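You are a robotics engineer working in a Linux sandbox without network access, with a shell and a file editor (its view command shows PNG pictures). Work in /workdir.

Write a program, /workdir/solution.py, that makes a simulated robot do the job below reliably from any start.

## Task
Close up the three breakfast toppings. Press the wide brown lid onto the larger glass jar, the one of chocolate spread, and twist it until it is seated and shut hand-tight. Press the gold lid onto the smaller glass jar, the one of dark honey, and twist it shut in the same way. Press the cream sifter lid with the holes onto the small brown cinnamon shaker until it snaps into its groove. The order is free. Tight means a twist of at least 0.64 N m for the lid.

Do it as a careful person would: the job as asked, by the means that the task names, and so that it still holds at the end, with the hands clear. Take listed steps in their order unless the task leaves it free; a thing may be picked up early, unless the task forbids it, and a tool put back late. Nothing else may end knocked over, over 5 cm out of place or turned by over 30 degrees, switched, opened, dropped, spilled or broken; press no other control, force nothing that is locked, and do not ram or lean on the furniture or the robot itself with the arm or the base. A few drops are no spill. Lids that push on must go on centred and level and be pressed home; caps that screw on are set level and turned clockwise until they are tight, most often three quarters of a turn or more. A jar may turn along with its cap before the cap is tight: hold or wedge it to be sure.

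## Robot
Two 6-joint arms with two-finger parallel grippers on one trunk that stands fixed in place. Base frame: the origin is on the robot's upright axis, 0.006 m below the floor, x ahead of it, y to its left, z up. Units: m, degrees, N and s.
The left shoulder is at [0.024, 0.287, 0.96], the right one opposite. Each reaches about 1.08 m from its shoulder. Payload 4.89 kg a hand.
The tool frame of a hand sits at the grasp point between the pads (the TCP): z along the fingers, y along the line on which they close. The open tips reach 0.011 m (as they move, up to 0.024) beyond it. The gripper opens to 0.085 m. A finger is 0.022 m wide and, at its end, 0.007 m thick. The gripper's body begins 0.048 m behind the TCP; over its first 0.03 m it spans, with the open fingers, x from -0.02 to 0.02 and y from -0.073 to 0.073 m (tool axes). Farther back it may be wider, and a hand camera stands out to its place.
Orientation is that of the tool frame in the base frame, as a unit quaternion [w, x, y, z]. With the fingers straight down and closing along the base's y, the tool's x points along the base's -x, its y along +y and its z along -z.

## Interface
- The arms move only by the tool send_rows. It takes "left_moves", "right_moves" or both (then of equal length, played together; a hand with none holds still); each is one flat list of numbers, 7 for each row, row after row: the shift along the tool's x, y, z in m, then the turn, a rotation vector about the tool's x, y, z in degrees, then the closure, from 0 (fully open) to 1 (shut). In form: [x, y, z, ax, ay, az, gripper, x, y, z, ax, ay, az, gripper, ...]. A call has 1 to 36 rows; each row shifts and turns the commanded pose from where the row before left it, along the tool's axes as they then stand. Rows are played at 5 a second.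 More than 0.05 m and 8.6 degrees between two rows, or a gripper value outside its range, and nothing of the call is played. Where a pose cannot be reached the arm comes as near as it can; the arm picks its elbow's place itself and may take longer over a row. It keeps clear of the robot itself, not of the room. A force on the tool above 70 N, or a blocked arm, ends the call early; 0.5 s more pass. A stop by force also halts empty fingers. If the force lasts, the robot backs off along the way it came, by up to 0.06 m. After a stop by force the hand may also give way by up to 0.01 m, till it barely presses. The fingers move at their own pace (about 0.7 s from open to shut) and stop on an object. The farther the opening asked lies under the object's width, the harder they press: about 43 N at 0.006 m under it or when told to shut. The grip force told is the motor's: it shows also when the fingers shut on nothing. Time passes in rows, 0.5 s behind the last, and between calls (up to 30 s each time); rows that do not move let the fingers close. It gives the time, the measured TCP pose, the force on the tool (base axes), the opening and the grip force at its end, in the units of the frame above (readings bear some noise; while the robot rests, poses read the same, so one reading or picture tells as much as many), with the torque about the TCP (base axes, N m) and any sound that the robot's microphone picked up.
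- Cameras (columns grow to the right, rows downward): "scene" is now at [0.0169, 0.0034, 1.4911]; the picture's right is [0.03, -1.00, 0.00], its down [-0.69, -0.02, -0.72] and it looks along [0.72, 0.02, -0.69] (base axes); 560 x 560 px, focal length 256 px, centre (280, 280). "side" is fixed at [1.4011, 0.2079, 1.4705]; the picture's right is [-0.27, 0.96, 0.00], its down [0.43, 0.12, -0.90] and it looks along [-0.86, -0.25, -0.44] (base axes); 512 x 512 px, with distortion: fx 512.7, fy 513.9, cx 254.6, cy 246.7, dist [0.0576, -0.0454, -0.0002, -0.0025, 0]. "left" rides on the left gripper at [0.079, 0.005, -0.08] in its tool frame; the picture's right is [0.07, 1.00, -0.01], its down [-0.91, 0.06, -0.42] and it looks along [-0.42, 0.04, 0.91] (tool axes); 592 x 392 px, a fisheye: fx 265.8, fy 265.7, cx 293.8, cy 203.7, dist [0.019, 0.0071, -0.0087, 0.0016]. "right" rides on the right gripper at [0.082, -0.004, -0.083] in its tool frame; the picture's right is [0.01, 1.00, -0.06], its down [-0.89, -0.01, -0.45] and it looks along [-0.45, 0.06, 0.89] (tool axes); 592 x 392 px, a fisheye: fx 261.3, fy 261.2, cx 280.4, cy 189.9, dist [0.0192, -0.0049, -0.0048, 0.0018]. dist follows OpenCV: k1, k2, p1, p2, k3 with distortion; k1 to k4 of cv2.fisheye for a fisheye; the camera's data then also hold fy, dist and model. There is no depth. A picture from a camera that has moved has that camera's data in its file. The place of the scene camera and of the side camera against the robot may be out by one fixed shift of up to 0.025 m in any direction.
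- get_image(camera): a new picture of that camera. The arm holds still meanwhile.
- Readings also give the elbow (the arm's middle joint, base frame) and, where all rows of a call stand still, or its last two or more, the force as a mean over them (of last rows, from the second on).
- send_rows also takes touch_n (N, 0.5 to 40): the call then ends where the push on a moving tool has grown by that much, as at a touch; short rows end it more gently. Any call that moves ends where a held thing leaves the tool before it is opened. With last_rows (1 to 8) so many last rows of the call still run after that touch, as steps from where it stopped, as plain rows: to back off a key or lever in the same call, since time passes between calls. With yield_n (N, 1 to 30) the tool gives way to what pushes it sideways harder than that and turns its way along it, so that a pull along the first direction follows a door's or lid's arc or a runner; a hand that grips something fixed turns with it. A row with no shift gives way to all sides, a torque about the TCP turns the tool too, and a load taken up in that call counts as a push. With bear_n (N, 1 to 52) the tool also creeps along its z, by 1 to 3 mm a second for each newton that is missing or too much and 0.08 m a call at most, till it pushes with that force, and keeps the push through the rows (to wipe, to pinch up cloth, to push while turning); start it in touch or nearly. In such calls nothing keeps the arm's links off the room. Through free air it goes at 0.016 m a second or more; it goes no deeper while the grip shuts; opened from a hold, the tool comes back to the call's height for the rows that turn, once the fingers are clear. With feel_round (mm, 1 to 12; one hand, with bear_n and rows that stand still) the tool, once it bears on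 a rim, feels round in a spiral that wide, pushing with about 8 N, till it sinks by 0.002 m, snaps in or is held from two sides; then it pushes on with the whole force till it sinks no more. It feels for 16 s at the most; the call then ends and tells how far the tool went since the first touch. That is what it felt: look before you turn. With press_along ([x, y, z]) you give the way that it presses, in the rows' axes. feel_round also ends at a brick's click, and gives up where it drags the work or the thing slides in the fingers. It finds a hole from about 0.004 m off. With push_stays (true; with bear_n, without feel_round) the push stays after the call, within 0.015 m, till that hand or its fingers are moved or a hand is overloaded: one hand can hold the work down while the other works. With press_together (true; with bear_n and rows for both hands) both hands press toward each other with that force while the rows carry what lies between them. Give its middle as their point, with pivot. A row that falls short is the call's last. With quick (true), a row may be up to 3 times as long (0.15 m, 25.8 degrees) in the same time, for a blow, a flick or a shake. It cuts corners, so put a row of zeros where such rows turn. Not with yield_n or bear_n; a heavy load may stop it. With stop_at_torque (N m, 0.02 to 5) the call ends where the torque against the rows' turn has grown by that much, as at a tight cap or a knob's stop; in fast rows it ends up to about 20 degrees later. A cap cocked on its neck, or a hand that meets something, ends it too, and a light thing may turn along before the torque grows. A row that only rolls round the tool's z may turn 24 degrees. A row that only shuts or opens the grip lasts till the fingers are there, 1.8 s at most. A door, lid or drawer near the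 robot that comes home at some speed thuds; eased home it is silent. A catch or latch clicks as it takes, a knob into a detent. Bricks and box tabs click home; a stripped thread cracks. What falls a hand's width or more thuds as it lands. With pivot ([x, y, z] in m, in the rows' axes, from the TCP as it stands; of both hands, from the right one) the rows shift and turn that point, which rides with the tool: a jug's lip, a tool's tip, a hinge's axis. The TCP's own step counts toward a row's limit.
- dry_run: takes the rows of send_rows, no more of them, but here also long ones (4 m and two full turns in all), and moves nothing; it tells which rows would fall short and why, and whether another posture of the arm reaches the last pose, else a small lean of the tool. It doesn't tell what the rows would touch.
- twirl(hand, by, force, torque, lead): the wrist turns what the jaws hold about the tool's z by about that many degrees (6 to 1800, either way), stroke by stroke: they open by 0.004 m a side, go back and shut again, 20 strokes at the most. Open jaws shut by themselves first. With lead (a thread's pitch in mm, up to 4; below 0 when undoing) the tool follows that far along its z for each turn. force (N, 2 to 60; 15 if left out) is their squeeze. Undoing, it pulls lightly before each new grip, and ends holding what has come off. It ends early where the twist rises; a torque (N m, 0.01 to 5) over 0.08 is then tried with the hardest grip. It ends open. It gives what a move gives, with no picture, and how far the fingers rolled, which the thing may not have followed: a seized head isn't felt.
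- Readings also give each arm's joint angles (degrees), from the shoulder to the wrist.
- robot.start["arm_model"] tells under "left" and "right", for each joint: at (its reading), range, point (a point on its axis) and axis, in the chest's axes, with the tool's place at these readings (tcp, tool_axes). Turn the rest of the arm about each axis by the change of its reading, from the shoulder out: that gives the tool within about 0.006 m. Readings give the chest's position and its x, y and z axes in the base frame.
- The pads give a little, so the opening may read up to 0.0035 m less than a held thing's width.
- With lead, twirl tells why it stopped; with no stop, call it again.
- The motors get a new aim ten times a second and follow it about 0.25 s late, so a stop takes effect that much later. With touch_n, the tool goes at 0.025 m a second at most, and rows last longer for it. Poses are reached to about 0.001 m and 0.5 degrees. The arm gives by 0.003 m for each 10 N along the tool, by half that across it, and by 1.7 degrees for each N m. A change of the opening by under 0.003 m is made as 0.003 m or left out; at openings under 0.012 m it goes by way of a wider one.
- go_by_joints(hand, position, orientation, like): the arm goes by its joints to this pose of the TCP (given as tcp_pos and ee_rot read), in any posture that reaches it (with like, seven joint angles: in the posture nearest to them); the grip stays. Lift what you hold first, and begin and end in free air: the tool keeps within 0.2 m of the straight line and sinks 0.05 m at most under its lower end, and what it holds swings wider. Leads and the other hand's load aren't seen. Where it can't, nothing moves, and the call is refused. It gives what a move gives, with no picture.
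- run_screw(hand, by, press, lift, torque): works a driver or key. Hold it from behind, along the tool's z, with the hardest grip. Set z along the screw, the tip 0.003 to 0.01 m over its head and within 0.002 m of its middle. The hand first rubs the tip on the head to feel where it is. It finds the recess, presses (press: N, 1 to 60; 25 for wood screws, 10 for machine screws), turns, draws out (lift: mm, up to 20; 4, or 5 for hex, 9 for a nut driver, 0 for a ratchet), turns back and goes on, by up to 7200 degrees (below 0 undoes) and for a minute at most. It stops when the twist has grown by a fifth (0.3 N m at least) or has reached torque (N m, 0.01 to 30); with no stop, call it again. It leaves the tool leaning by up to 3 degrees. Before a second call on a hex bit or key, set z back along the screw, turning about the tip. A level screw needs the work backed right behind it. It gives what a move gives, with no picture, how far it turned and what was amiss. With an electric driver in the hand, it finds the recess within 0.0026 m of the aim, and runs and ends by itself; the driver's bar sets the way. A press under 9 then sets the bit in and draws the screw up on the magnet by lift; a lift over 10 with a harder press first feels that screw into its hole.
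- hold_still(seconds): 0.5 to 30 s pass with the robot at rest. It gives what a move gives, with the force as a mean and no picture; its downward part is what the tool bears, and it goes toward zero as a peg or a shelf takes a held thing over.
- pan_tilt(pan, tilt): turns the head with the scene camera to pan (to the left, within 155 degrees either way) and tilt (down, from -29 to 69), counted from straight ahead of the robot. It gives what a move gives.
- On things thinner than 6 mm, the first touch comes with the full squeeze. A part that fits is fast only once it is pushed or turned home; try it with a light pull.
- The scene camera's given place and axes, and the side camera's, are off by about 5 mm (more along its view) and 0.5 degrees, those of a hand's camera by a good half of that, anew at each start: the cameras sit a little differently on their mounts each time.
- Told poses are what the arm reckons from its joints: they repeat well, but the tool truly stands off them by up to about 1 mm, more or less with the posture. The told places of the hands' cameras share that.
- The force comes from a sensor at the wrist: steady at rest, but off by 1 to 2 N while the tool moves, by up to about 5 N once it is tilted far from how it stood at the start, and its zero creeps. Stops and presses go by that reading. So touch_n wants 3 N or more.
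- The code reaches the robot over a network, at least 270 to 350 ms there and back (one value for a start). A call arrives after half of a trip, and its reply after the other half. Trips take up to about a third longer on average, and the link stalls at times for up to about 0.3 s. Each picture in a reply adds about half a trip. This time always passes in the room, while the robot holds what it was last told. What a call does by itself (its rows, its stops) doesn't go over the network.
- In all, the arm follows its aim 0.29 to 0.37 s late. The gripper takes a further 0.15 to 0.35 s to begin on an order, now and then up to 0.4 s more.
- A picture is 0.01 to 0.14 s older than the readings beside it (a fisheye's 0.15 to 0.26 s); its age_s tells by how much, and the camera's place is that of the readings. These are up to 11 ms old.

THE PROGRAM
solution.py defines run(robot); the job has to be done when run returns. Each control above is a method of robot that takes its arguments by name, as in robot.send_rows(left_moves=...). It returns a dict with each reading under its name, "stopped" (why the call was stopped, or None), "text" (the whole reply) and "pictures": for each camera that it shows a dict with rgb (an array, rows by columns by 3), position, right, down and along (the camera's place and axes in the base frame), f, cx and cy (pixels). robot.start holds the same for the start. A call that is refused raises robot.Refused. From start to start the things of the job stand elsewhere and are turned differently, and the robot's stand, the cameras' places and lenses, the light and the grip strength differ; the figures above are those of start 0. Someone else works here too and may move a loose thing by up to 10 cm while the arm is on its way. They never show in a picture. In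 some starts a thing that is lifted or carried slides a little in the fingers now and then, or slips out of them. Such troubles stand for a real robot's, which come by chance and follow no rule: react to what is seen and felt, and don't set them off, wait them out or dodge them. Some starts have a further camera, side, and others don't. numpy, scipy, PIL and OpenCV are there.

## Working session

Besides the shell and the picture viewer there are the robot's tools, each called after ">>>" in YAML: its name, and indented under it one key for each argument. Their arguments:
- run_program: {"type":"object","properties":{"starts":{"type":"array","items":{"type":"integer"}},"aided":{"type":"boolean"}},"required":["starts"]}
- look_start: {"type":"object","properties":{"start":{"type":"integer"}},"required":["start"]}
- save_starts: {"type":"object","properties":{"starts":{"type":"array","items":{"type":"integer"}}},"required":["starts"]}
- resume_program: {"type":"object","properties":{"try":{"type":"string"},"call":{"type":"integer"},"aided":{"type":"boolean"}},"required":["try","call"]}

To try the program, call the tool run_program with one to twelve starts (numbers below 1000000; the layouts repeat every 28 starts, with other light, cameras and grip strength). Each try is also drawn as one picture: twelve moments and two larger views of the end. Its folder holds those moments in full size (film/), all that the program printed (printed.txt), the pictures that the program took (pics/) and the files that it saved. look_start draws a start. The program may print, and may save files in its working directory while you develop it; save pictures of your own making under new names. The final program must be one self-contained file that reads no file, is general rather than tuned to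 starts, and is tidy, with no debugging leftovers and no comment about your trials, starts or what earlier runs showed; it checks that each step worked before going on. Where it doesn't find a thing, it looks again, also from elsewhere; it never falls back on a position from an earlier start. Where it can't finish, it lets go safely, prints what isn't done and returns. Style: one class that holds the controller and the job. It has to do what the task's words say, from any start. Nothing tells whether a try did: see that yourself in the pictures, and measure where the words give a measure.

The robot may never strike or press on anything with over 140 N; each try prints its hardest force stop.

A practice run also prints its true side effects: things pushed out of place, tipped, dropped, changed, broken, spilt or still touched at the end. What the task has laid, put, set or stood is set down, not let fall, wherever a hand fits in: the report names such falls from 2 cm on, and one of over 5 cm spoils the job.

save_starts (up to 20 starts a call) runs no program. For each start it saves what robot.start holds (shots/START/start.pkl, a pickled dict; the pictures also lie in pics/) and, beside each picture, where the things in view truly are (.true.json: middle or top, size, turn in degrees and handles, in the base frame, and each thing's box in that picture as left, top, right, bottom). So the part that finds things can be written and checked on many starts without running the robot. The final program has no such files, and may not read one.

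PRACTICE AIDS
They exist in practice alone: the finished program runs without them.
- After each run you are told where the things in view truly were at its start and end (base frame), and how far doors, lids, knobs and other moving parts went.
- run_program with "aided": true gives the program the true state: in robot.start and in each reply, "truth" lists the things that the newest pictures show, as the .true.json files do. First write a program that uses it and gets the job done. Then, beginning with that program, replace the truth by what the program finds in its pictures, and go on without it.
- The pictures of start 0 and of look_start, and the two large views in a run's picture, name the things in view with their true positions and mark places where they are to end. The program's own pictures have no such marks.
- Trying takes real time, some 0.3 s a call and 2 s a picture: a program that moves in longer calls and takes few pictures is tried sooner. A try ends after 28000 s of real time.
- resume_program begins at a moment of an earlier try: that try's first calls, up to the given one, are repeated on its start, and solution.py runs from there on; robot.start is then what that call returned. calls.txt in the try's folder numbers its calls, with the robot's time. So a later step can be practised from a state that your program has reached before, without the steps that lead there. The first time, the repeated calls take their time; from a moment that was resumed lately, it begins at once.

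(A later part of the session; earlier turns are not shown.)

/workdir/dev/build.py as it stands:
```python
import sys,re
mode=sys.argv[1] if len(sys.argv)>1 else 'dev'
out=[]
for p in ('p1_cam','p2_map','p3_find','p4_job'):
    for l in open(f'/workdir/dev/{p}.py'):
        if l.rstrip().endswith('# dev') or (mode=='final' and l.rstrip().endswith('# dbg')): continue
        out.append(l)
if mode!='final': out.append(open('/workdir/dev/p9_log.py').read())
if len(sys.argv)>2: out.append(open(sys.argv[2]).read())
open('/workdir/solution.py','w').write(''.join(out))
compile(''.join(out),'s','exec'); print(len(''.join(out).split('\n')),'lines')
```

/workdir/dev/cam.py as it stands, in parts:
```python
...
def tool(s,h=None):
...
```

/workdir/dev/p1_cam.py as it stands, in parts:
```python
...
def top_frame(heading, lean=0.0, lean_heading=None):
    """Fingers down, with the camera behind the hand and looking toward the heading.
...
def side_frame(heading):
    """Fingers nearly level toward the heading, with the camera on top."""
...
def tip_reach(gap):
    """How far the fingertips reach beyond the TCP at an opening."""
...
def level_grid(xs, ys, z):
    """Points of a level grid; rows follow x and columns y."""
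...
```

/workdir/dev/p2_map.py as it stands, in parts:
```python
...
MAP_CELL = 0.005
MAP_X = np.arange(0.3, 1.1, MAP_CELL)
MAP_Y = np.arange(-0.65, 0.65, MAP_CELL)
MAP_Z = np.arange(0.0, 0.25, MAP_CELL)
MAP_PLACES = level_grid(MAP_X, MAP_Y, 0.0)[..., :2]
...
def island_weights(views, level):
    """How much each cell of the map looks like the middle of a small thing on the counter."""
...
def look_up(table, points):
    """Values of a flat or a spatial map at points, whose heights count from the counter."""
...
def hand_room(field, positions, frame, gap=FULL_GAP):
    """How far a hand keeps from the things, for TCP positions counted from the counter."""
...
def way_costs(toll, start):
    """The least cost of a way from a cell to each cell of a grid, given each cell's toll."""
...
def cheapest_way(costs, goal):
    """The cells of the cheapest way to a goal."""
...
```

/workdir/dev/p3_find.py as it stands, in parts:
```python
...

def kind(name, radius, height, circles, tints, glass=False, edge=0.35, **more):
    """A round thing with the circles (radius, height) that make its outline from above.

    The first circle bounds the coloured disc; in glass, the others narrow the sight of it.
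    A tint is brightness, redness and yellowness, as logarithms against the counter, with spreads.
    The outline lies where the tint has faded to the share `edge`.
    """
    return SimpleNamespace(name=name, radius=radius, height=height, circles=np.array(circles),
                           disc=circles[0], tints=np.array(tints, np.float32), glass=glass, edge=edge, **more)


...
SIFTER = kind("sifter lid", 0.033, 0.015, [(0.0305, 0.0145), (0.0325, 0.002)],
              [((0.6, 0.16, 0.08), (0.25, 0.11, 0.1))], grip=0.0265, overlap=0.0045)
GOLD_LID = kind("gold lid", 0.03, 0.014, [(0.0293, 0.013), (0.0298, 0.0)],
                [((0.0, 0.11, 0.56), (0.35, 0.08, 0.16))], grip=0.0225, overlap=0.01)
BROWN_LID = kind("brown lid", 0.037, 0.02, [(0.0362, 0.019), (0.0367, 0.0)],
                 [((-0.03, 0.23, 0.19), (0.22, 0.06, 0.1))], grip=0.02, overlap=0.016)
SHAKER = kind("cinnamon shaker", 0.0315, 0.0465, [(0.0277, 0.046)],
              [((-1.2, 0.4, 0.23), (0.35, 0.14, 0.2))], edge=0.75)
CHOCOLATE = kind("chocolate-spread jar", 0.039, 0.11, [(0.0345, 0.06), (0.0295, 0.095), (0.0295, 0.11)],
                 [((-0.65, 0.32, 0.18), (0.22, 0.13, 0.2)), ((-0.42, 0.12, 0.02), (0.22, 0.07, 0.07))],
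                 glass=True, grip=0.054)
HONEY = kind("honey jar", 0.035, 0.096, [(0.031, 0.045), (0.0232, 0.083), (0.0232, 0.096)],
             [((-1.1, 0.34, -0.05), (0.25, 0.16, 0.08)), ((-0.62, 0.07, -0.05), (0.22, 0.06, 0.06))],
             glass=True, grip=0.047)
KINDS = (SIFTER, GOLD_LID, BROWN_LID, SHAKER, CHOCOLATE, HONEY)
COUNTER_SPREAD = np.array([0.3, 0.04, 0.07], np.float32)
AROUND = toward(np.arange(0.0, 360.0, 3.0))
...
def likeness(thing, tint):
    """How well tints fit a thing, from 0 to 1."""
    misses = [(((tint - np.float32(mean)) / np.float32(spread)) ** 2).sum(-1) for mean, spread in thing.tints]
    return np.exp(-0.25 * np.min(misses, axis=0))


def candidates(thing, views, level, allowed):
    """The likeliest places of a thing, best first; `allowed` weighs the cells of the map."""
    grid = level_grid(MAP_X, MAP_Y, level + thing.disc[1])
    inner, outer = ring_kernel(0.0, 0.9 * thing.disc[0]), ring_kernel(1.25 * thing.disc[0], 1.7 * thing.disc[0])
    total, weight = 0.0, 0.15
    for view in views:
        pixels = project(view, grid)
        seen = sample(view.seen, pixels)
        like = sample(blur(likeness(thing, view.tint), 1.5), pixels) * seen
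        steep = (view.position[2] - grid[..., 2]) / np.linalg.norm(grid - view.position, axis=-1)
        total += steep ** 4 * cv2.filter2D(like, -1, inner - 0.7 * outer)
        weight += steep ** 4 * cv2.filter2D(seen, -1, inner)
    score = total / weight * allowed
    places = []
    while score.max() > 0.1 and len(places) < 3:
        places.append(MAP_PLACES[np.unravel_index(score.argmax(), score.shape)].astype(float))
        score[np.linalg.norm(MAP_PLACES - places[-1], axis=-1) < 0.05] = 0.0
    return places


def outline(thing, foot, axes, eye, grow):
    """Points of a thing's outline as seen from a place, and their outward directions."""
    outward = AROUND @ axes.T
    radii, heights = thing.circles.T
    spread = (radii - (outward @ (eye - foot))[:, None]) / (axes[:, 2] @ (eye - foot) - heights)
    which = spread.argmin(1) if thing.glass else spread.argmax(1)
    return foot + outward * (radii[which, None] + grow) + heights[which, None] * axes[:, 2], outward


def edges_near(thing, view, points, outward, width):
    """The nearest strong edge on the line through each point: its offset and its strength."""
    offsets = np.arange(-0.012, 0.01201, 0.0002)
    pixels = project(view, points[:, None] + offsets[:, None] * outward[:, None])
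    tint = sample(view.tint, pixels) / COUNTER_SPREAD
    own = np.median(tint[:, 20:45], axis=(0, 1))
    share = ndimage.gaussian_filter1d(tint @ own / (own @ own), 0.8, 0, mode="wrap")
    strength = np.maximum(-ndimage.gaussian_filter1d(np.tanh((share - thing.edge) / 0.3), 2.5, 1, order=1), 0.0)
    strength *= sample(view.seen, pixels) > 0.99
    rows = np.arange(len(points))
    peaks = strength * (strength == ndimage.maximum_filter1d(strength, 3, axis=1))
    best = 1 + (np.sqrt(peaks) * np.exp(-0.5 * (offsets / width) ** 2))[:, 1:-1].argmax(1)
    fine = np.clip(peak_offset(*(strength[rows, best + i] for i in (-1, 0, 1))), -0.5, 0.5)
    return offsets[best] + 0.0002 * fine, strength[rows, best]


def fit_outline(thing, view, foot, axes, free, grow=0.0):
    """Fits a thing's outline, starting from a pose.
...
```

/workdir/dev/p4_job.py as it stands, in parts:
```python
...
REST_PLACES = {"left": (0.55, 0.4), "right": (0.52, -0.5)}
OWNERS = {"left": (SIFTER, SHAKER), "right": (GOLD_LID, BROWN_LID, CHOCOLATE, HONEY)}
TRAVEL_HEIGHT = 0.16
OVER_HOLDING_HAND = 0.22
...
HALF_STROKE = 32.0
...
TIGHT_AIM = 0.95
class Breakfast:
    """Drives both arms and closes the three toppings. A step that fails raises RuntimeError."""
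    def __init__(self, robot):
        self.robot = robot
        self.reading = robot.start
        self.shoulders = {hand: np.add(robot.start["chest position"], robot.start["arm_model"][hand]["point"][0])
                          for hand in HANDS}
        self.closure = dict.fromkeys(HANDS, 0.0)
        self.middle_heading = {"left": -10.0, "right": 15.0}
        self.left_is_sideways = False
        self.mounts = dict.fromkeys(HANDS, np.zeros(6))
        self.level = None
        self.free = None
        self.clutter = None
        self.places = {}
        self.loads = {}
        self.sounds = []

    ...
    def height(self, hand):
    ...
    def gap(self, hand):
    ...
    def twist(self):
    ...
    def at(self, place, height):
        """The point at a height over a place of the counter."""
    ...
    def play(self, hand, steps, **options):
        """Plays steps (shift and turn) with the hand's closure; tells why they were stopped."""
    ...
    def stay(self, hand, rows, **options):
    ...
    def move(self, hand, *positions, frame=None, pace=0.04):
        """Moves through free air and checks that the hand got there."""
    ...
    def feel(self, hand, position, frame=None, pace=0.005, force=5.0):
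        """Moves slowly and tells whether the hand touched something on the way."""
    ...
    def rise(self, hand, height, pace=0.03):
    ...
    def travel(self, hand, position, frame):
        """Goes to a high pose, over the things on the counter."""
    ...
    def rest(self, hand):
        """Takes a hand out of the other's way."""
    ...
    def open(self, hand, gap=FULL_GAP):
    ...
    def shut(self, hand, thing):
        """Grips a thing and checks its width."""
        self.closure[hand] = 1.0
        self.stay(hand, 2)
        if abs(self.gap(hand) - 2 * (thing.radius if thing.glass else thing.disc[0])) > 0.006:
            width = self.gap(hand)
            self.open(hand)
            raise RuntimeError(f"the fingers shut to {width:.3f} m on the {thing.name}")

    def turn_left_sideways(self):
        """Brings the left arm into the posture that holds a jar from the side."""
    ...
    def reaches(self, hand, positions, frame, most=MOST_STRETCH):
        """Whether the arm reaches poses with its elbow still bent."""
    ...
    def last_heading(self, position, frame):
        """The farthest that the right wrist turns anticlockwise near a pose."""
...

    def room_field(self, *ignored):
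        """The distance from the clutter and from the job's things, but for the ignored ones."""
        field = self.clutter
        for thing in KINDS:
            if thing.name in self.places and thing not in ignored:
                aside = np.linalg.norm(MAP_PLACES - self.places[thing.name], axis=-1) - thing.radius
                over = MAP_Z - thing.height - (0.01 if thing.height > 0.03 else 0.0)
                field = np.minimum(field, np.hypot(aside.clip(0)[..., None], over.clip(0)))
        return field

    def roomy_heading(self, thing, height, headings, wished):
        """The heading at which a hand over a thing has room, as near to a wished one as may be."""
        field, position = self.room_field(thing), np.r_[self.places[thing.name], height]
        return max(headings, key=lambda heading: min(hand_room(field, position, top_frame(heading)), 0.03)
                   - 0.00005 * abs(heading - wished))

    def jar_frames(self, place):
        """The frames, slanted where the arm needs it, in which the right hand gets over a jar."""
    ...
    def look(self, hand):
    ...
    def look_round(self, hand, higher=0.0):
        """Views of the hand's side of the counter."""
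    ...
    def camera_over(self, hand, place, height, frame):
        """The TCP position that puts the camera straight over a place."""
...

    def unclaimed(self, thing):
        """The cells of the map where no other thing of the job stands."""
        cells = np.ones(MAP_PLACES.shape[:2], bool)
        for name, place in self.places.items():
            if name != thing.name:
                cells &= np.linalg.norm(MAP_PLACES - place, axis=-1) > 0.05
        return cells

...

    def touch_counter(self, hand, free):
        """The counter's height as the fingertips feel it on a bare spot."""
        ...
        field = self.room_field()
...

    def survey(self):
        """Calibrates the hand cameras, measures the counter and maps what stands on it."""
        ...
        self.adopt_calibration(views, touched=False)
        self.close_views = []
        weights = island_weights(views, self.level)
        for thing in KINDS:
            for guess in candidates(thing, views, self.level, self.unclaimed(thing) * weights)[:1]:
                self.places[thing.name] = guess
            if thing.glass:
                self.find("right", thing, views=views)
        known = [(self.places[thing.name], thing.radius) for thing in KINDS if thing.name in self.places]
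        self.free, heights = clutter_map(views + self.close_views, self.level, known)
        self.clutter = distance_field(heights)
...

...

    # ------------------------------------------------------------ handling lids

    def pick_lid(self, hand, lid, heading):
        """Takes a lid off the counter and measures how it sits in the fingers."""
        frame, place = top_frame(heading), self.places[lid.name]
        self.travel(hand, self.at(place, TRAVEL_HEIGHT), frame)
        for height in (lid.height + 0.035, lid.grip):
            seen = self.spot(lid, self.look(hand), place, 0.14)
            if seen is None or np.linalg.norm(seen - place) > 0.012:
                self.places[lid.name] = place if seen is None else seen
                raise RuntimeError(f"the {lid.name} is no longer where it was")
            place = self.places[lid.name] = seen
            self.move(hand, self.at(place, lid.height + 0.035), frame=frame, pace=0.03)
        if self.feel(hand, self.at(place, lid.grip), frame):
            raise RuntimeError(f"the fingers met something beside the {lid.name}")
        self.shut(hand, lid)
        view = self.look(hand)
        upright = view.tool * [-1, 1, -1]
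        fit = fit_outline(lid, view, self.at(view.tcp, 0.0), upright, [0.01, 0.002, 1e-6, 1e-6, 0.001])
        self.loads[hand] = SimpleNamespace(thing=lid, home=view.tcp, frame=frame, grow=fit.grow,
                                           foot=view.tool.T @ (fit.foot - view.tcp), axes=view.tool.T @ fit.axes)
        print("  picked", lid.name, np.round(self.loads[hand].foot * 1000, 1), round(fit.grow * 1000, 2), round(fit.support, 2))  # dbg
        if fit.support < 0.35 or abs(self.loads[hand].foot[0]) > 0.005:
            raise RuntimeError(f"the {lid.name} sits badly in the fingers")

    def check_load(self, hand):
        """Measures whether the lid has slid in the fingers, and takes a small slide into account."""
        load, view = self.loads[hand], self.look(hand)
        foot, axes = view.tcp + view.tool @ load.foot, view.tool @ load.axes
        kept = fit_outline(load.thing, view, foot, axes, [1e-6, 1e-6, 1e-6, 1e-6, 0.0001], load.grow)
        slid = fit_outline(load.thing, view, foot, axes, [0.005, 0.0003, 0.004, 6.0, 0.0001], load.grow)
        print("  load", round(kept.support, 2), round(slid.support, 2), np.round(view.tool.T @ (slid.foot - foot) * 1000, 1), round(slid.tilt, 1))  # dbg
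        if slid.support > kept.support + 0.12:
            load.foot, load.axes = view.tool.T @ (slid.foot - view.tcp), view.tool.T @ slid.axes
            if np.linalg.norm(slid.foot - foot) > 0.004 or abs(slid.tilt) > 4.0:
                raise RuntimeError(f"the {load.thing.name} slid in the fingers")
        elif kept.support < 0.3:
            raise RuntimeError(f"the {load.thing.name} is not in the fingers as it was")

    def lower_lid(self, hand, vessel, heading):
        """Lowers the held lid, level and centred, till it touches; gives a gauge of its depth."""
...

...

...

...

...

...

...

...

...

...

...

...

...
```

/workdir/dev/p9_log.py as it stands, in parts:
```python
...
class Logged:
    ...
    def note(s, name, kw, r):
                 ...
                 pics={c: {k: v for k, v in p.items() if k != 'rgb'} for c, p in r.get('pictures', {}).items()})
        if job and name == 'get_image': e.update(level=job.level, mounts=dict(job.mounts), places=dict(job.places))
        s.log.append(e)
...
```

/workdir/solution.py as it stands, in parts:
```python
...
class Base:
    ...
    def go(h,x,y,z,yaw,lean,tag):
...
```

View /workdir/out/a.png

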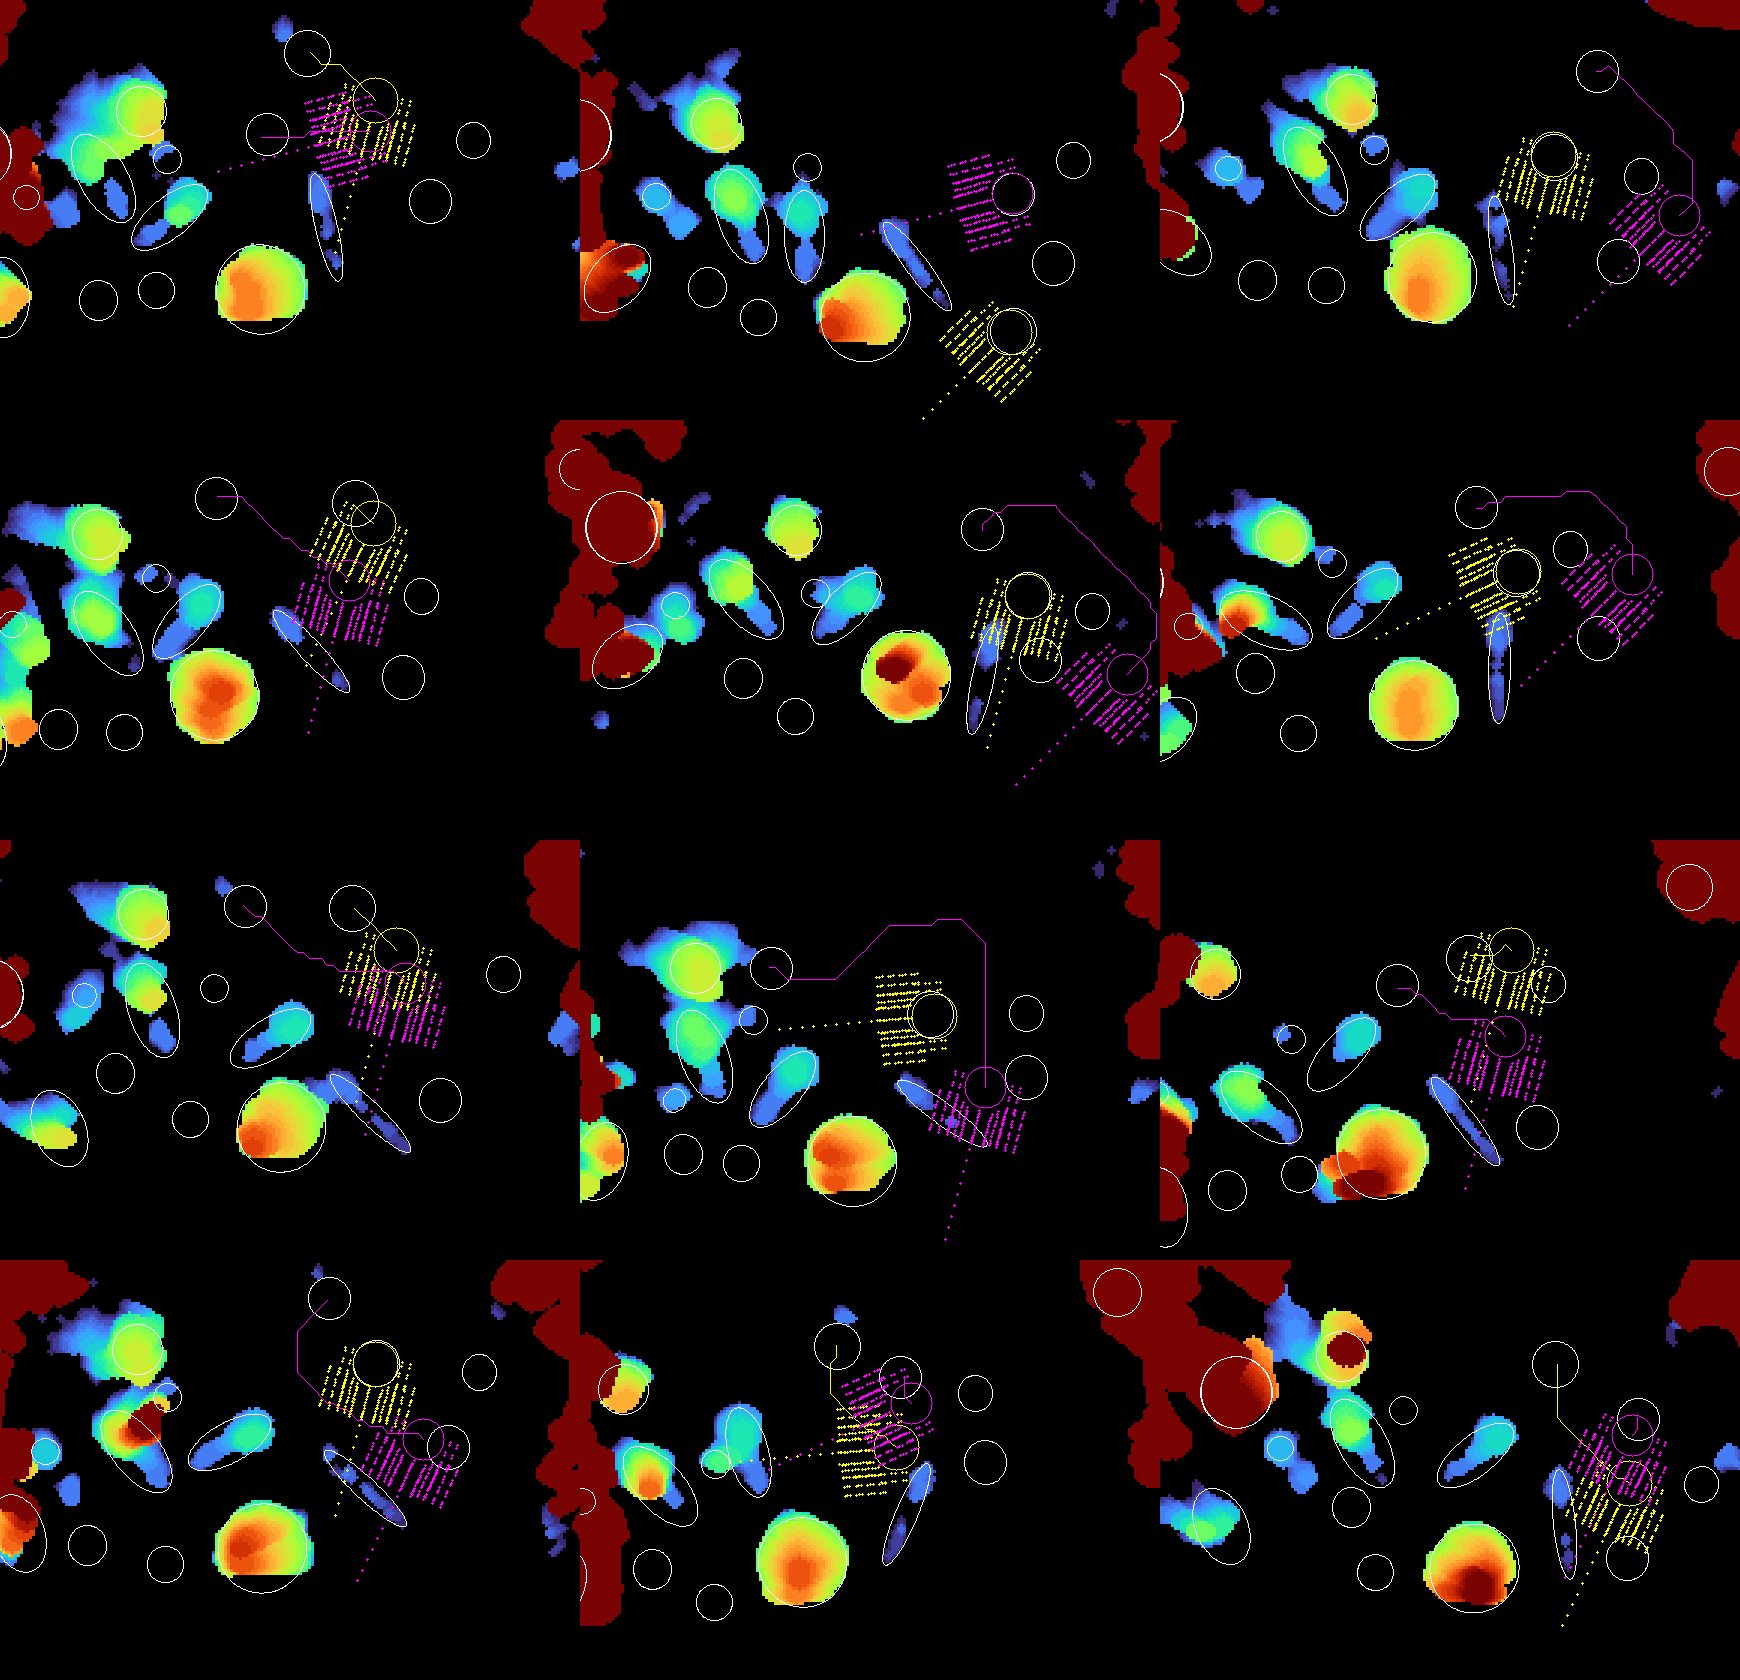

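```bash
cd /workdir/dev && python - <<'E'
import re
s=open('p3_find.py').read()
a=s.index('def kind('); b=s.index('COUNTER_SPREAD =')
s=s[:a]+'''def looks(circles, tints, glass=False, edge=0.35):
    """How a round thing looks from above.

    The circles (radius, height) make its outline. The first bounds the coloured disc; in glass,
    the others narrow the sight of it. A tint is brightness, redness and yellowness, as logarithms
    against the counter, with spreads. The outline lies where the tint has faded to `edge`.
    """
    return SimpleNamespace(circles=np.array(circles), tints=np.array(tints, np.float32), glass=glass, edge=edge)


def job_things():
    """The vessels, each with its lid, in nominal sizes.

    width is what the fingers find, grip the TCP's height over the foot, and overlap how far
    a shut lid reaches under the rim.
    """
    def thing(name, radius, height, width, **more):
        return SimpleNamespace(name=name, radius=radius, height=height, width=width, place=None, **more)

    def vessel(*sizes, **more):
        return thing(*sizes, home=None, lid_on=False, shut=False, **more)

    sifter = thing("sifter lid", 0.033, 0.015, 0.061, grip=0.0265, overlap=0.0045, looks=looks(
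        [(0.0305, 0.0145), (0.0325, 0.002)], [((0.6, 0.16, 0.08), (0.25, 0.11, 0.1))]))
    brown = thing("brown lid", 0.037, 0.02, 0.073, grip=0.02, overlap=0.016, looks=looks(
        [(0.0362, 0.019), (0.0367, 0.0)], [((-0.03, 0.23, 0.19), (0.22, 0.06, 0.1))]))
    gold = thing("gold lid", 0.03, 0.014, 0.0595, grip=0.0225, overlap=0.01, looks=looks(
        [(0.0293, 0.013), (0.0298, 0.0)], [((0.0, 0.11, 0.56), (0.35, 0.08, 0.16))]))
    shaker = vessel("cinnamon shaker", 0.0315, 0.0465, 0.062, lid=sifter, looks=looks(
        [(0.0277, 0.046)], [((-1.2, 0.4, 0.23), (0.35, 0.14, 0.2))], edge=0.75))
    chocolate = vessel("chocolate-spread jar", 0.039, 0.11, 0.0775, lid=brown, grip=0.054, looks=looks(
        [(0.0345, 0.06), (0.0295, 0.095), (0.0295, 0.11)],
        [((-0.65, 0.32, 0.18), (0.22, 0.13, 0.2)), ((-0.42, 0.12, 0.02), (0.22, 0.07, 0.07))], glass=True))
    honey = vessel("honey jar", 0.035, 0.096, 0.0695, lid=gold, grip=0.047, looks=looks(
        [(0.031, 0.045), (0.0232, 0.083), (0.0232, 0.096)],
        [((-1.1, 0.34, -0.05), (0.25, 0.16, 0.08)), ((-0.62, 0.07, -0.05), (0.22, 0.06, 0.06))], glass=True))
    return shaker, chocolate, honey


'''+s[b:]
a=s.index('COUNTER_SPREAD =')
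t=s[a:].replace('(thing, ','(model, ').replace('thing.tints','model.tints').replace('thing.circles','model.circles').replace('thing.glass','model.glass').replace('thing.edge','model.edge')
t=t.replace("    grid = level_grid(MAP_X, MAP_Y, level + thing.disc[1])","    radius, height = model.circles[0]\n    grid = level_grid(MAP_X, MAP_Y, level + height)").replace("thing.disc[0]","radius")
open('p3_find.py','w').write(s[:a]+t)

s=open('p4_job.py').read()
s=re.sub(r'self\.places\[(\w+)\.name\]',r'\1.place',s)
s=s.replace('OWNERS = {"left": (SIFTER, SHAKER), "right": (GOLD_LID, BROWN_LID, CHOCOLATE, HONEY)}\n','')
s=s.replace('''        self.places = {}
''','''        self.eyes = {}
        self.close_views = []
        self.shaker, *self.jars = self.vessels = job_things()
        self.things = [vessel.lid for vessel in self.vessels] + list(self.vessels)
        self.way_out = None
''')
s=s.replace("2 * (thing.radius if thing.glass else thing.disc[0])","thing.width")
s=s.replace('''        for thing in KINDS:
            if thing.name in self.places and thing not in ignored:''','''        for thing in self.others(*ignored):
            if True:''').replace("(0.01 if thing.height > 0.03 else 0.0)","0.0")
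a=s.index('    def room_field'); b=s.index('    def roomy_heading')
s=s[:a]+'''    def standing(self, *but):
        """The job's things that are known to stand on the counter, but for some."""
        return [thing for thing in self.things
                if thing.place is not None and not any(thing is other for other in but)]

    def room_field(self, *ignored):
        """The distance from the clutter and from the job's things, but for the ignored ones."""
        field = self.clutter
        for thing in self.standing(*ignored):
            aside = np.linalg.norm(MAP_PLACES - thing.place, axis=-1) - thing.radius
            over = MAP_Z - thing.looks.circles[:, 1].max()
            field = np.minimum(field, np.hypot(aside.clip(0)[..., None], over.clip(0)))
        return field

'''+s[b:]
a=s.index('    def unclaimed'); b=s.index('    def touch_counter')
s=s[:a]+'''    def unclaimed(self, thing, near=(0.0, 0.0), within=np.inf):
        """The cells of the map near a place where no other thing of the job stands."""
        cells = np.linalg.norm(MAP_PLACES - near, axis=-1) < within
        for other in self.standing(thing):
            cells &= np.linalg.norm(MAP_PLACES - other.place, axis=-1) > 0.05
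        return cells

    def spot(self, thing, view, near):
        """The place at which a view shows a thing standing near a place, or None."""
        for guess in candidates(thing.looks, [view], self.level, self.unclaimed(thing, near, 0.14)):
            fit = fit_outline(thing.looks, view, self.at(guess, 0.0), np.eye(3), [0.02, 0.02, 1e-6, 1e-6, 0.001])
            if fit.support > 0.45 and abs(fit.grow) < 0.003:
                return fit.foot[:2]
        return None

    def confirm(self, hand, thing, within):
        """Takes another look at a thing from where the hand is, to see that it is still there."""
        before, seen = thing.place, self.spot(thing, self.look(hand), thing.place)
        if seen is not None:
            thing.place = seen
        if seen is None or np.linalg.norm(seen - before) > within:
            raise RuntimeError(f"the {thing.name} is no longer where it was")

    def close_look(self, hand, thing, guess, frame, height):
        """Follows a guess till the camera stands straight over the thing; gives its place or None."""
        for _ in range(3):
            frames = self.jar_frames(guess) if frame is None else [frame]
            if not frames or not self.reaches(hand, self.at(guess, height), frames[0], 0.81):
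                return None
            position = self.camera_over(hand, guess, height, frames[0])
            if not self.reaches(hand, position, frames[0], 0.81):
                position = self.at(guess, height)
            self.travel(hand, position, frames[0])
            view = self.look(hand)
            place = self.spot(thing, view, guess)
            if place is not None and np.linalg.norm(place - guess) < 0.008:
                self.close_views.append(view)
                return place
            if place is None:
                nearby = self.unclaimed(thing, guess, 0.14)
                place = next(iter(candidates(thing.looks, [view], self.level, nearby)), guess)
                if np.linalg.norm(place - guess) < 0.015:
                    return None
            guess = place
        return None

    def guesses(self, thing, views):
        """Where a thing may stand: on the counter, with bare counter round it."""
        return candidates(thing.looks, views, self.level, self.unclaimed(thing) * island_weights(views, self.level))

    def find(self, hand, thing, frame=None, height=TRAVEL_HEIGHT, views=None):
        """Measures where a thing stands now; where it isn't as expected, looks round for it."""
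        def trials():
            if thing.place is not None:
                yield thing.place
            if views:
                yield from self.guesses(thing, views)
            yield from self.guesses(thing, self.look_round(hand, 0.02))

        for guess in trials():
            thing.place = self.close_look(hand, thing, guess, frame, height)
            if thing.place is not None:
                return
        raise RuntimeError(f"the {thing.name} is not to be seen")

'''+s[b:]
a=s.index('        self.close_views = []\n        weights'); b=s.index('        self.free, heights')
s=s[:a]+'''        weights = island_weights(views, self.level)
        for thing in self.things:
            thing.place = next(iter(candidates(thing.looks, views, self.level, self.unclaimed(thing) * weights)), None)
            if thing.looks.glass:
                self.find("right", thing, views=views)
        known = [(thing.place, thing.radius) for thing in self.standing()]
'''+s[b:]
a=s.index('    # ------------------------------------------------------------ handling lids')
s=s[:a]+'''    # ------------------------------------------------------------ handling lids

    def pick_lid(self, hand, lid, heading):
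        """Takes a lid off the counter and measures how it sits in the fingers."""
        frame = top_frame(heading)
        self.travel(hand, self.at(lid.place, TRAVEL_HEIGHT), frame)
        self.confirm(hand, lid, 0.012)
        self.move(hand, self.at(lid.place, lid.height + 0.035), frame=frame, pace=0.03)
        self.confirm(hand, lid, 0.005)
        if self.feel(hand, self.at(lid.place, lid.grip), frame):
            raise RuntimeError(f"the fingers met something beside the {lid.name}")
        self.shut(hand, lid)
        view = self.look(hand)
        fit = fit_outline(lid.looks, view, self.at(view.tcp, 0.0), view.tool * [-1, 1, -1], [0.01, 0.002, 1e-6, 1e-6, 0.001])
        self.loads[hand] = SimpleNamespace(thing=lid, home=view.tcp, frame=frame, grow=fit.grow,
                                           foot=view.tool.T @ (fit.foot - view.tcp), axes=view.tool.T @ fit.axes)
        print("  picked", lid.name, np.round(self.loads[hand].foot * 1000, 1), round(fit.grow * 1000, 2), round(fit.support, 2))  # dbg
        if fit.support < 0.35 or abs(self.loads[hand].foot[0]) > 0.005:
            raise RuntimeError(f"the {lid.name} sits badly in the fingers")

    def check_load(self, hand):
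        """Measures whether the lid has slid in the fingers, and takes a small slide into account."""
        load, view = self.loads[hand], self.close_views[-1]
        foot, axes = view.tcp + view.tool @ load.foot, view.tool @ load.axes
        kept = fit_outline(load.thing.looks, view, foot, axes, [1e-6, 1e-6, 1e-6, 1e-6, 0.0001], load.grow)
        slid = fit_outline(load.thing.looks, view, foot, axes, [0.005, 0.0003, 0.004, 6.0, 0.0001], load.grow)
        print("  load", round(kept.support, 2), round(slid.support, 2), np.round(view.tool.T @ (slid.foot - foot) * 1000, 1), round(slid.tilt, 1))  # dbg
        if slid.support > kept.support + 0.12:
            load.foot, load.axes = view.tool.T @ (slid.foot - view.tcp), view.tool.T @ slid.axes
            if np.linalg.norm(slid.foot - foot) > 0.004 or abs(slid.tilt) > 4.0:
                raise RuntimeError(f"the {load.thing.name} slid in the fingers")
        elif kept.support < 0.3:
            raise RuntimeError(f"the {load.thing.name} is not in the fingers as it was")

    def depth(self, hand, vessel):
        """How far the held lid reaches under its vessel's rim."""
        return vessel.height - self.height(hand) - (self.frame(hand) @ self.loads[hand].foot)[2]

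    def set_lid_on(self, hand, vessel, headings, wished):
        """Fetches a vessel's lid and lowers it, level and centred, over the rim."""
        lid = vessel.lid
        self.find(hand, lid, top_frame(wished))
        self.pick_lid(hand, lid, self.roomy_heading(lid, lid.grip, headings, wished))
        heading = self.roomy_heading(vessel, vessel.height - lid.overlap + lid.grip, headings, wished)
        self.find(hand, vessel, top_frame(heading), 0.155 if hand == "right" else 0.135)
        self.check_load(hand)
        load = self.loads[hand]
        frame = (top_frame(heading) * [-1, 1, -1]) @ load.axes.T
        on_rim = self.at(vessel.place, vessel.height) - frame @ load.foot
        self.move(hand, self.at(on_rim, self.height(hand)), on_rim + 0.006 * UP, frame=frame, pace=0.025)
        self.move(hand, on_rim + 0.004 * UP, frame=frame)
        self.look(hand)  # dbg
        if not self.feel(hand, on_rim - (lid.overlap + 0.006) * UP, frame, pace=0.0015, force=4.0):
            raise RuntimeError(f"the {vessel.name} is not under the lid")
        print("  touch depth", round(self.depth(hand, vessel) * 1000, 1))  # dbg
        self.stay(hand, 5, bear_n=12.0)
        print("  pressed", round(self.depth(hand, vessel) * 1000, 1), self.reading[hand + "_wrist_force"], self.reading[hand + "_moment"])  # dbg
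        if self.depth(hand, vessel) < 0.45 * lid.overlap:
            self.stay(hand, 4, bear_n=15.0, feel_round=3.0)
            print("  felt depth", round(self.depth(hand, vessel) * 1000, 1))  # dbg

    def ease_off(self, hand):
        """Takes the push off the tool."""
        self.stay(hand, 5, bear_n=1.0)

    def leave_lid(self, hand, vessel):
        """Lets go of a lid that sits on its vessel, which from now on looks like that lid."""
        lid = self.loads.pop(hand).thing
        lid.place, vessel.lid_on = None, True
        vessel.looks = looks(lid.looks.circles + [0.0, vessel.height - lid.overlap], lid.looks.tints)
        self.open(hand)
        self.rise(hand, TRAVEL_HEIGHT)
        self.look(hand)  # dbg

    def put_down(self, hand):
        """Sets what a hand carries down where it came from, and lets go."""
        load = self.loads.pop(hand, None)
        if load and self.gap(hand) > 0.02:
            if np.linalg.norm((self.position(hand) - load.home)[:2]) > 0.01:
                self.travel(hand, self.at(load.home, TRAVEL_HEIGHT), load.frame)
                self.move(hand, load.home + 0.025 * UP, pace=0.03)
            self.feel(hand, load.home - 0.002 * UP, pace=0.002, force=4.0)
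        self.open(hand)

    # ------------------------------------------------------------ the shaker

    def close_shaker(self, shaker):
        """Presses the sifter lid onto the shaker till it snaps."""
        self.rest("right")
        self.find("left", shaker, top_frame(-20.0))
        self.sounds.clear()
        self.set_lid_on("left", shaker, range(-155, 121, 15), -20.0)
        for force in (25.0, 40.0, 52.0):
            if not any("snap" in sound for sound in self.sounds):
                self.stay("left", 6, bear_n=force)
                print("  force", force, round(self.depth("left", shaker) * 1000, 1))  # dbg
        self.ease_off("left")
        print("  end depth", round(self.depth("left", shaker) * 1000, 1))  # dbg
        if not any("snap" in sound for sound in self.sounds):
            raise RuntimeError("the sifter lid did not snap in")
        shaker.shut = True
        self.leave_lid("left", shaker)

    # ------------------------------------------------------------ the jars

    def holding_costs(self, jar, spots, field):
        """For each spot, the cost and the left hand's heading of the best way to work on a jar there."""
        headings = np.arange(-85.0, -10.0, 10.0)
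        costs = []
        for heading in headings:
            side, top = side_frame(heading), top_frame(heading + 180.0)
            grips = spots + jar.grip * UP
            rooms = [hand_room(field, grips - back * side[:, 2], side) for back in (0.0, 0.035, 0.07)]
            rooms += [hand_room(field, spots + (jar.height + 0.004) * UP, top_frame(heading + 180.0 + turn))
                      for turn in (-HALF_STROKE, 0.0, HALF_STROKE)]
            room = np.min(rooms, axis=0)
            lifted = spots + self.level * UP
            possible = ((room > 0.012) & self.reaches("left", lifted + jar.grip * UP, side, 0.808)
                        & self.reaches("right", lifted + TRAVEL_HEIGHT * UP, top)
                        & self.reaches("right", lifted + OVER_HOLDING_HAND * UP - 0.082 * top[:, 0], top, 0.81))
            cost = 4.0 * (0.025 - room).clip(0) + 0.0003 * abs(heading + 45.0)
            costs.append(np.where(possible, cost, np.inf))
        return np.min(costs, axis=0), headings[np.argmin(costs, axis=0)]

    def carrying_costs(self, jar, spots, field, frame):
        """The cost of carrying a jar low over the counter from the middle spot to each other one."""
        grips = spots + (jar.height - 0.022) * UP
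        floor = np.minimum(field[..., :20].min(-1), ndimage.distance_transform_edt(self.free, MAP_CELL) + 0.01)
        room = np.minimum(look_up(floor, spots) - jar.radius, hand_room(field, grips, frame))
        middle = (len(spots) // 2,) * 2
        passable = (room > min(0.012, 0.8 * room[middle])) & self.reaches("right", grips + self.level * UP, frame, 0.81)
        costs = way_costs(np.where(passable, 0.01 + (0.03 - room).clip(0), np.inf), middle)
        return costs, 10.0 * max(0.0, 0.02 - hand_room(field, grips[middle], frame))

    def spots_round(self, jar):
        offsets = np.arange(-36, 37) * 0.01
        return level_grid(*(jar.place[:, None] + offsets), 0.0)

    def plan_carry(self, jar, spots, field, goal_costs):
        """The cheapest carry of a jar to a spot, with the spot's own cost: (cost, frame, cells)."""
        plans = [(np.inf, None, None)]
        for frame in self.jar_frames(jar.place):
            costs, gripping = self.carrying_costs(jar, spots, field, frame)
            totals = costs + goal_costs + gripping + 0.004 * len(plans)
            goal = np.unravel_index(totals.argmin(), totals.shape)
            if np.isfinite(totals[goal]):
                plans.append((totals[goal], frame, cheapest_way(costs, goal)))
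        return min(plans, key=lambda plan: plan[0])

    def carry_jar(self, jar, frame, way):
        """Carries a jar, gripped from above, just clear of the counter."""
        held, grip = jar, jar.height - 0.022
        if jar.lid_on:
            held = jar.lid
            grip = jar.height - held.overlap - tip_reach(held.width) * frame[2, 2] + 0.011 * frame[2, 0]
        self.travel("right", self.at(jar.place, TRAVEL_HEIGHT), frame)
        self.confirm("right", jar, 0.008)
        self.move("right", self.at(jar.place, jar.height + 0.032), frame=frame)
        if self.feel("right", self.at(jar.place, grip), frame, force=4.0):
            raise RuntimeError(f"the fingers met the top of the {jar.name}")
        self.shut("right", held)
        self.look("right")  # dbg
        self.move("right", self.at(jar.place, grip + 0.006), pace=0.003)
        try:
            self.move("right", *[self.at(place, grip + 0.006) for place in way[1:]], frame=frame, pace=0.015)
            self.look("right")  # dbg
            self.feel("right", self.at(way[-1], grip - 0.001), frame, pace=0.0015, force=3.0)
        finally:
            jar.place = self.position("right")[:2]
            self.open("right")
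            self.rise("right", TRAVEL_HEIGHT, pace=0.015)

    def bring_to_work(self, jar):
        """Sees to it that both hands can work on a jar; gives the left hand's heading."""
        spots = self.spots_round(jar)
        costs, headings = self.holding_costs(jar, spots, self.room_field(jar, jar.lid))
        middle = (len(spots) // 2,) * 2
        if np.isfinite(costs[middle]):
            return headings[middle]
        _, frame, cells = self.plan_carry(jar, spots, self.room_field(jar), 2.0 * ndimage.maximum_filter(costs, 3))
        if frame is None:
            raise RuntimeError(f"there is no room to hold the {jar.name}")
        way = [spots[cell][:2].astype(float) for cell in cells]
        print("  carry", np.round(way[0], 3), np.round(way[-1], 3), len(way))  # dbg
        if jar.home is None:
            jar.home = jar.place
        self.carry_jar(jar, frame, way)
        return headings[cells[-1]]

    def put_back(self, jar):
        """Carries a jar back to where it stood."""
        if jar.home is None or np.linalg.norm(jar.home - jar.place) < 0.02:
            return
        spots = self.spots_round(jar)
        misses = np.linalg.norm(spots[..., :2] - jar.home, axis=-1)
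        _, frame, cells = self.plan_carry(jar, spots, self.room_field(jar), np.where(misses < 0.045, 10 * misses, np.inf))
        if frame is None:
            raise RuntimeError(f"the way back is barred for the {jar.name}")
        self.carry_jar(jar, frame, [spots[cell][:2].astype(float) for cell in cells])

    def start_thread(self, jar):
        """Gives the lid on a jar's neck its first half turn, as far as the fingers have room."""
        load, field = self.loads["right"], self.room_field(jar, jar.lid)
        position, count = self.position("right") - self.level * UP, 0
        while count < 24 and hand_room(field, position, top_frame(self.heading("right") - 8.0 * (count + 1))) > 0.01:
            count += 1
        self.play("right", [np.r_[0.0, 0.0, 0.0, -8.0 * load.axes[:, 2]]] * count,
                  bear_n=15.0, stop_at_torque=0.2, pivot=load.foot.tolist())
        print("  started", count * 8, round(self.depth("right", jar) * 1000, 1), self.reading["right_wrist_force"], self.reading["right_moment"])  # dbg
        self.ease_off("right")
        print("  eased", round(self.depth("right", jar) * 1000, 1))  # dbg
        if self.depth("right", jar) < jar.lid.overlap - 0.006:
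            raise RuntimeError(f"the {jar.lid.name} did not go onto the neck")

    def hold_jar(self, jar, heading):
        """Grips a jar from the side with the left hand while the right camera watches it."""
        side, top = side_frame(heading), top_frame(heading + 180.0)

        def grip(back):
            return self.at(jar.place, jar.grip) - back * side[:, 2]

        self.rest("right")
        self.travel("left", self.at(grip(0.07), 0.19), side)
        self.move("left", self.at(grip(0.07), 0.14), frame=side)
        if self.feel("left", grip(0.07), side):
            raise RuntimeError(f"the left hand met something beside the {jar.name}")
        self.move("right", self.camera_over("right", jar.place, OVER_HOLDING_HAND, top), frame=top)
        self.confirm("right", jar, 0.01)
        self.way_out = grip(0.07)
        self.move("left", grip(0.055), frame=side)
        if self.feel("left", grip(0.003), side):
            raise RuntimeError(f"the left hand met the {jar.name} too early")
        self.shut("left", jar)
        self.confirm("right", jar, 0.01)

    def release_jar(self):
        self.open("left")
        if self.way_out is not None:
            self.move("left", self.way_out, pace=0.015)
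            self.way_out = None

    def tighten(self, jar, middle):
        """Turns the held jar's lid clockwise, stroke by stroke, till it is tight."""
        lid = jar.lid
        centre = self.at(jar.place, jar.height - lid.overlap + lid.grip + 0.001)
        first, last = min(middle + HALF_STROKE, self.last_heading(centre, top_frame(0.0))), middle - HALF_STROKE
        self.move("right", self.at(jar.place, 0.2) * 0.7 + 0.3 * self.position("right"), centre + 0.035 * UP, frame=top_frame(middle), pace=0.025)
        if self.feel("right", centre, top_frame(middle)):
            raise RuntimeError(f"the fingers met the top of the {lid.name}")
        snug, turn = False, 0.0
        for stroke in range(20):
            self.move("right", centre, frame=top_frame(first))
            zero = self.twist()
            self.shut("right", lid)
            if not snug:
                count = int((first - last) / 6.0) + 1
                snug = bool(self.play("right", [[0, 0, 0, 0, 0, (first - last) / count]] * count,
                                      bear_n=8.0, stop_at_torque=0.2))
            while snug and self.heading("right") > last and self.twist() - zero < TIGHT_AIM:
                self.play("right", [[0, 0, 0, 0, 0, 2.0]] * 2)
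                print("   (%.0f %.2f)" % (turn + first - self.heading("right"), self.twist() - zero), end="")  # dbg
            turn += first - self.heading("right")
            print("  stroke", stroke, round(turn), round(self.twist() - zero, 2))  # dbg
            jar.shut = self.twist() - zero >= TIGHT_AIM
            self.play("right", [[0, 0, -0.001, 0, 0, -1.2 * (self.twist() - zero)]] * 2)
            self.open("right", lid.width + 0.012)
            self.look("right")  # dbg
            if jar.shut:
                return
        raise RuntimeError(f"the {lid.name} does not get tight")

    def close_jar(self, jar):
        self.turn_left_sideways()
        self.find("right", jar)
        heading = self.bring_to_work(jar)
        print("  heading", heading)  # dbg
        if not jar.lid_on:
            self.set_lid_on("right", jar, range(-30, 151, 15), 150.0)
            self.start_thread(jar)
            self.leave_lid("right", jar)
        self.hold_jar(jar, heading)
        self.tighten(jar, heading + 180.0)
        self.open("right")
        self.rise("right", 0.15)
        self.release_jar()
        self.rest("right")
        self.rest("left")
        self.put_back(jar)

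    def run(self):
        self.survey()
        print("level", round(self.level, 4))  # dbg
        self.close_shaker(self.shaker)
        for jar in self.jars:
            self.close_jar(jar)
        self.rest("right")


def run(robot):
    Breakfast(robot).run()
'''
open('p4_job.py','w').write(s)
s=open('p9_log.py').read()
s=s.replace("places=dict(job.places)","places={t.name: t.place for t in job.things}")
open('p9_log.py','w').write(s)
E
python build.py; grep -n "KINDS\|self.places\|SIFTER" ../solution.py
```

```text
1205 lines
```

>>> run_program:
  starts: [30]
  aided: true

```text
start 30: the program ran to its end; ended at 133 s after 57 calls; force stops 0; side effects: shaker/cap is still touched; picture: runs/008_start30/film.png
truly, at the start (base frame, m): cinnamon shaker middle [0.475, 0.25, 0.933], turned 22.0 degrees; choc spread jar middle [0.742, -0.114, 0.965], turned -59.0 degrees; honey jar middle [0.851, -0.046, 0.958], turned -9.0 degrees; lid middle [0.633, -0.25, 0.92], turned 2.0 degrees; spoon middle [0.583, -0.085, 0.918], turned -1.0 degrees; breakfast bowl middle [0.521, 0.058, 0.943], turned 33.0 degrees; lid middle [0.781, -0.204, 0.917], turned 4.0 degrees
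truly, at the end (base frame, m): cinnamon shaker middle [0.471, 0.251, 0.933], turned 24.0 degrees; choc spread jar middle [0.742, -0.114, 0.965], turned -59.0 degrees; honey jar middle [0.851, -0.046, 0.958], turned -9.0 degrees; sifter lid middle [0.474, 0.249, 0.962], turned -45.0 degrees; breakfast bowl middle [0.521, 0.058, 0.943], turned 33.0 degrees; eggshell middle [0.613, 0.398, 0.923], turned -30.0 degrees; half-cup measure middle [0.663, 0.303, 0.926], turned -114.0 degrees; glass measuring jug middle [0.48, 0.477, 0.957], turned -47.0 degrees; eggshell middle [0.654, 0.433, 0.932], turned 3.0 degrees; quarter-cup measure middle [0.692, 0.143, 0.921], turned 135.0 degrees; small plastic cup middle [0.758, 0.194, 0.928], turned -36.0 degrees; blue-rimmed ramekin middle [0.803, 0.279, 0.941], turned 70.0 degrees; kitchen scale middle [0.644, -0.713, 0.919], turned -86.0 degrees; lid middle [0.633, -0.25, 0.92], turned 2.0 degrees; kitchen scale tare button middle [0.562, -0.774, 0.929], slid to -0.0 (shut 0.0, open 0.002); spoon middle [0.583, -0.085, 0.918], turned -1.0 degrees
truly, parts that move: kitchen scale tare button slides from 0 (shut) to 2 (open) mm: -0 at the start, -0 to -0 on the way, -0 at the end; pantry cupboard drawer slides from 0 (shut) to 445 (open) mm: 0 at the start, 0 to 0 on the way, 0 at the end; top utensil unit drawer slides from 0 (shut) to 445 (open) mm: 0 at the start, 0 to 0 on the way, 0 at the end
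level 0.9096
  picked sifter lid [ 0.   0.1 27. ] -0.37 0.68
  load 0.6 0.6 [-1.5  0.1  2.8] -5.2
  touch depth -0.3
  pressed -0.1 [-0.4, 0.1, 11.5] [0.01, 0.21, -0.01]
  felt depth -0.2
  force 25.0 0.1
  force 40.0 0.7
  force 52.0 2.0
  end depth 2.3
Traceback (most recent call last):
  File "solution.py", line 1202, in run
    try: _run(L)
         ~~~~^^^
  File "solution.py", line 1175, in run
    Breakfast(robot).run()
    ~~~~~~~~~~~~~~~~~~~~^^
  File "solution.py", line 1168, in run
    self.close_shaker(self.shaker)
    ~~~~~~~~~~~~~~~~~^^^^^^^^^^^^^
  File "solution.py", line 975, in close_shaker
    raise RuntimeError("the sifter lid did not snap in")
RuntimeError: the sifter lid did not snap in
```

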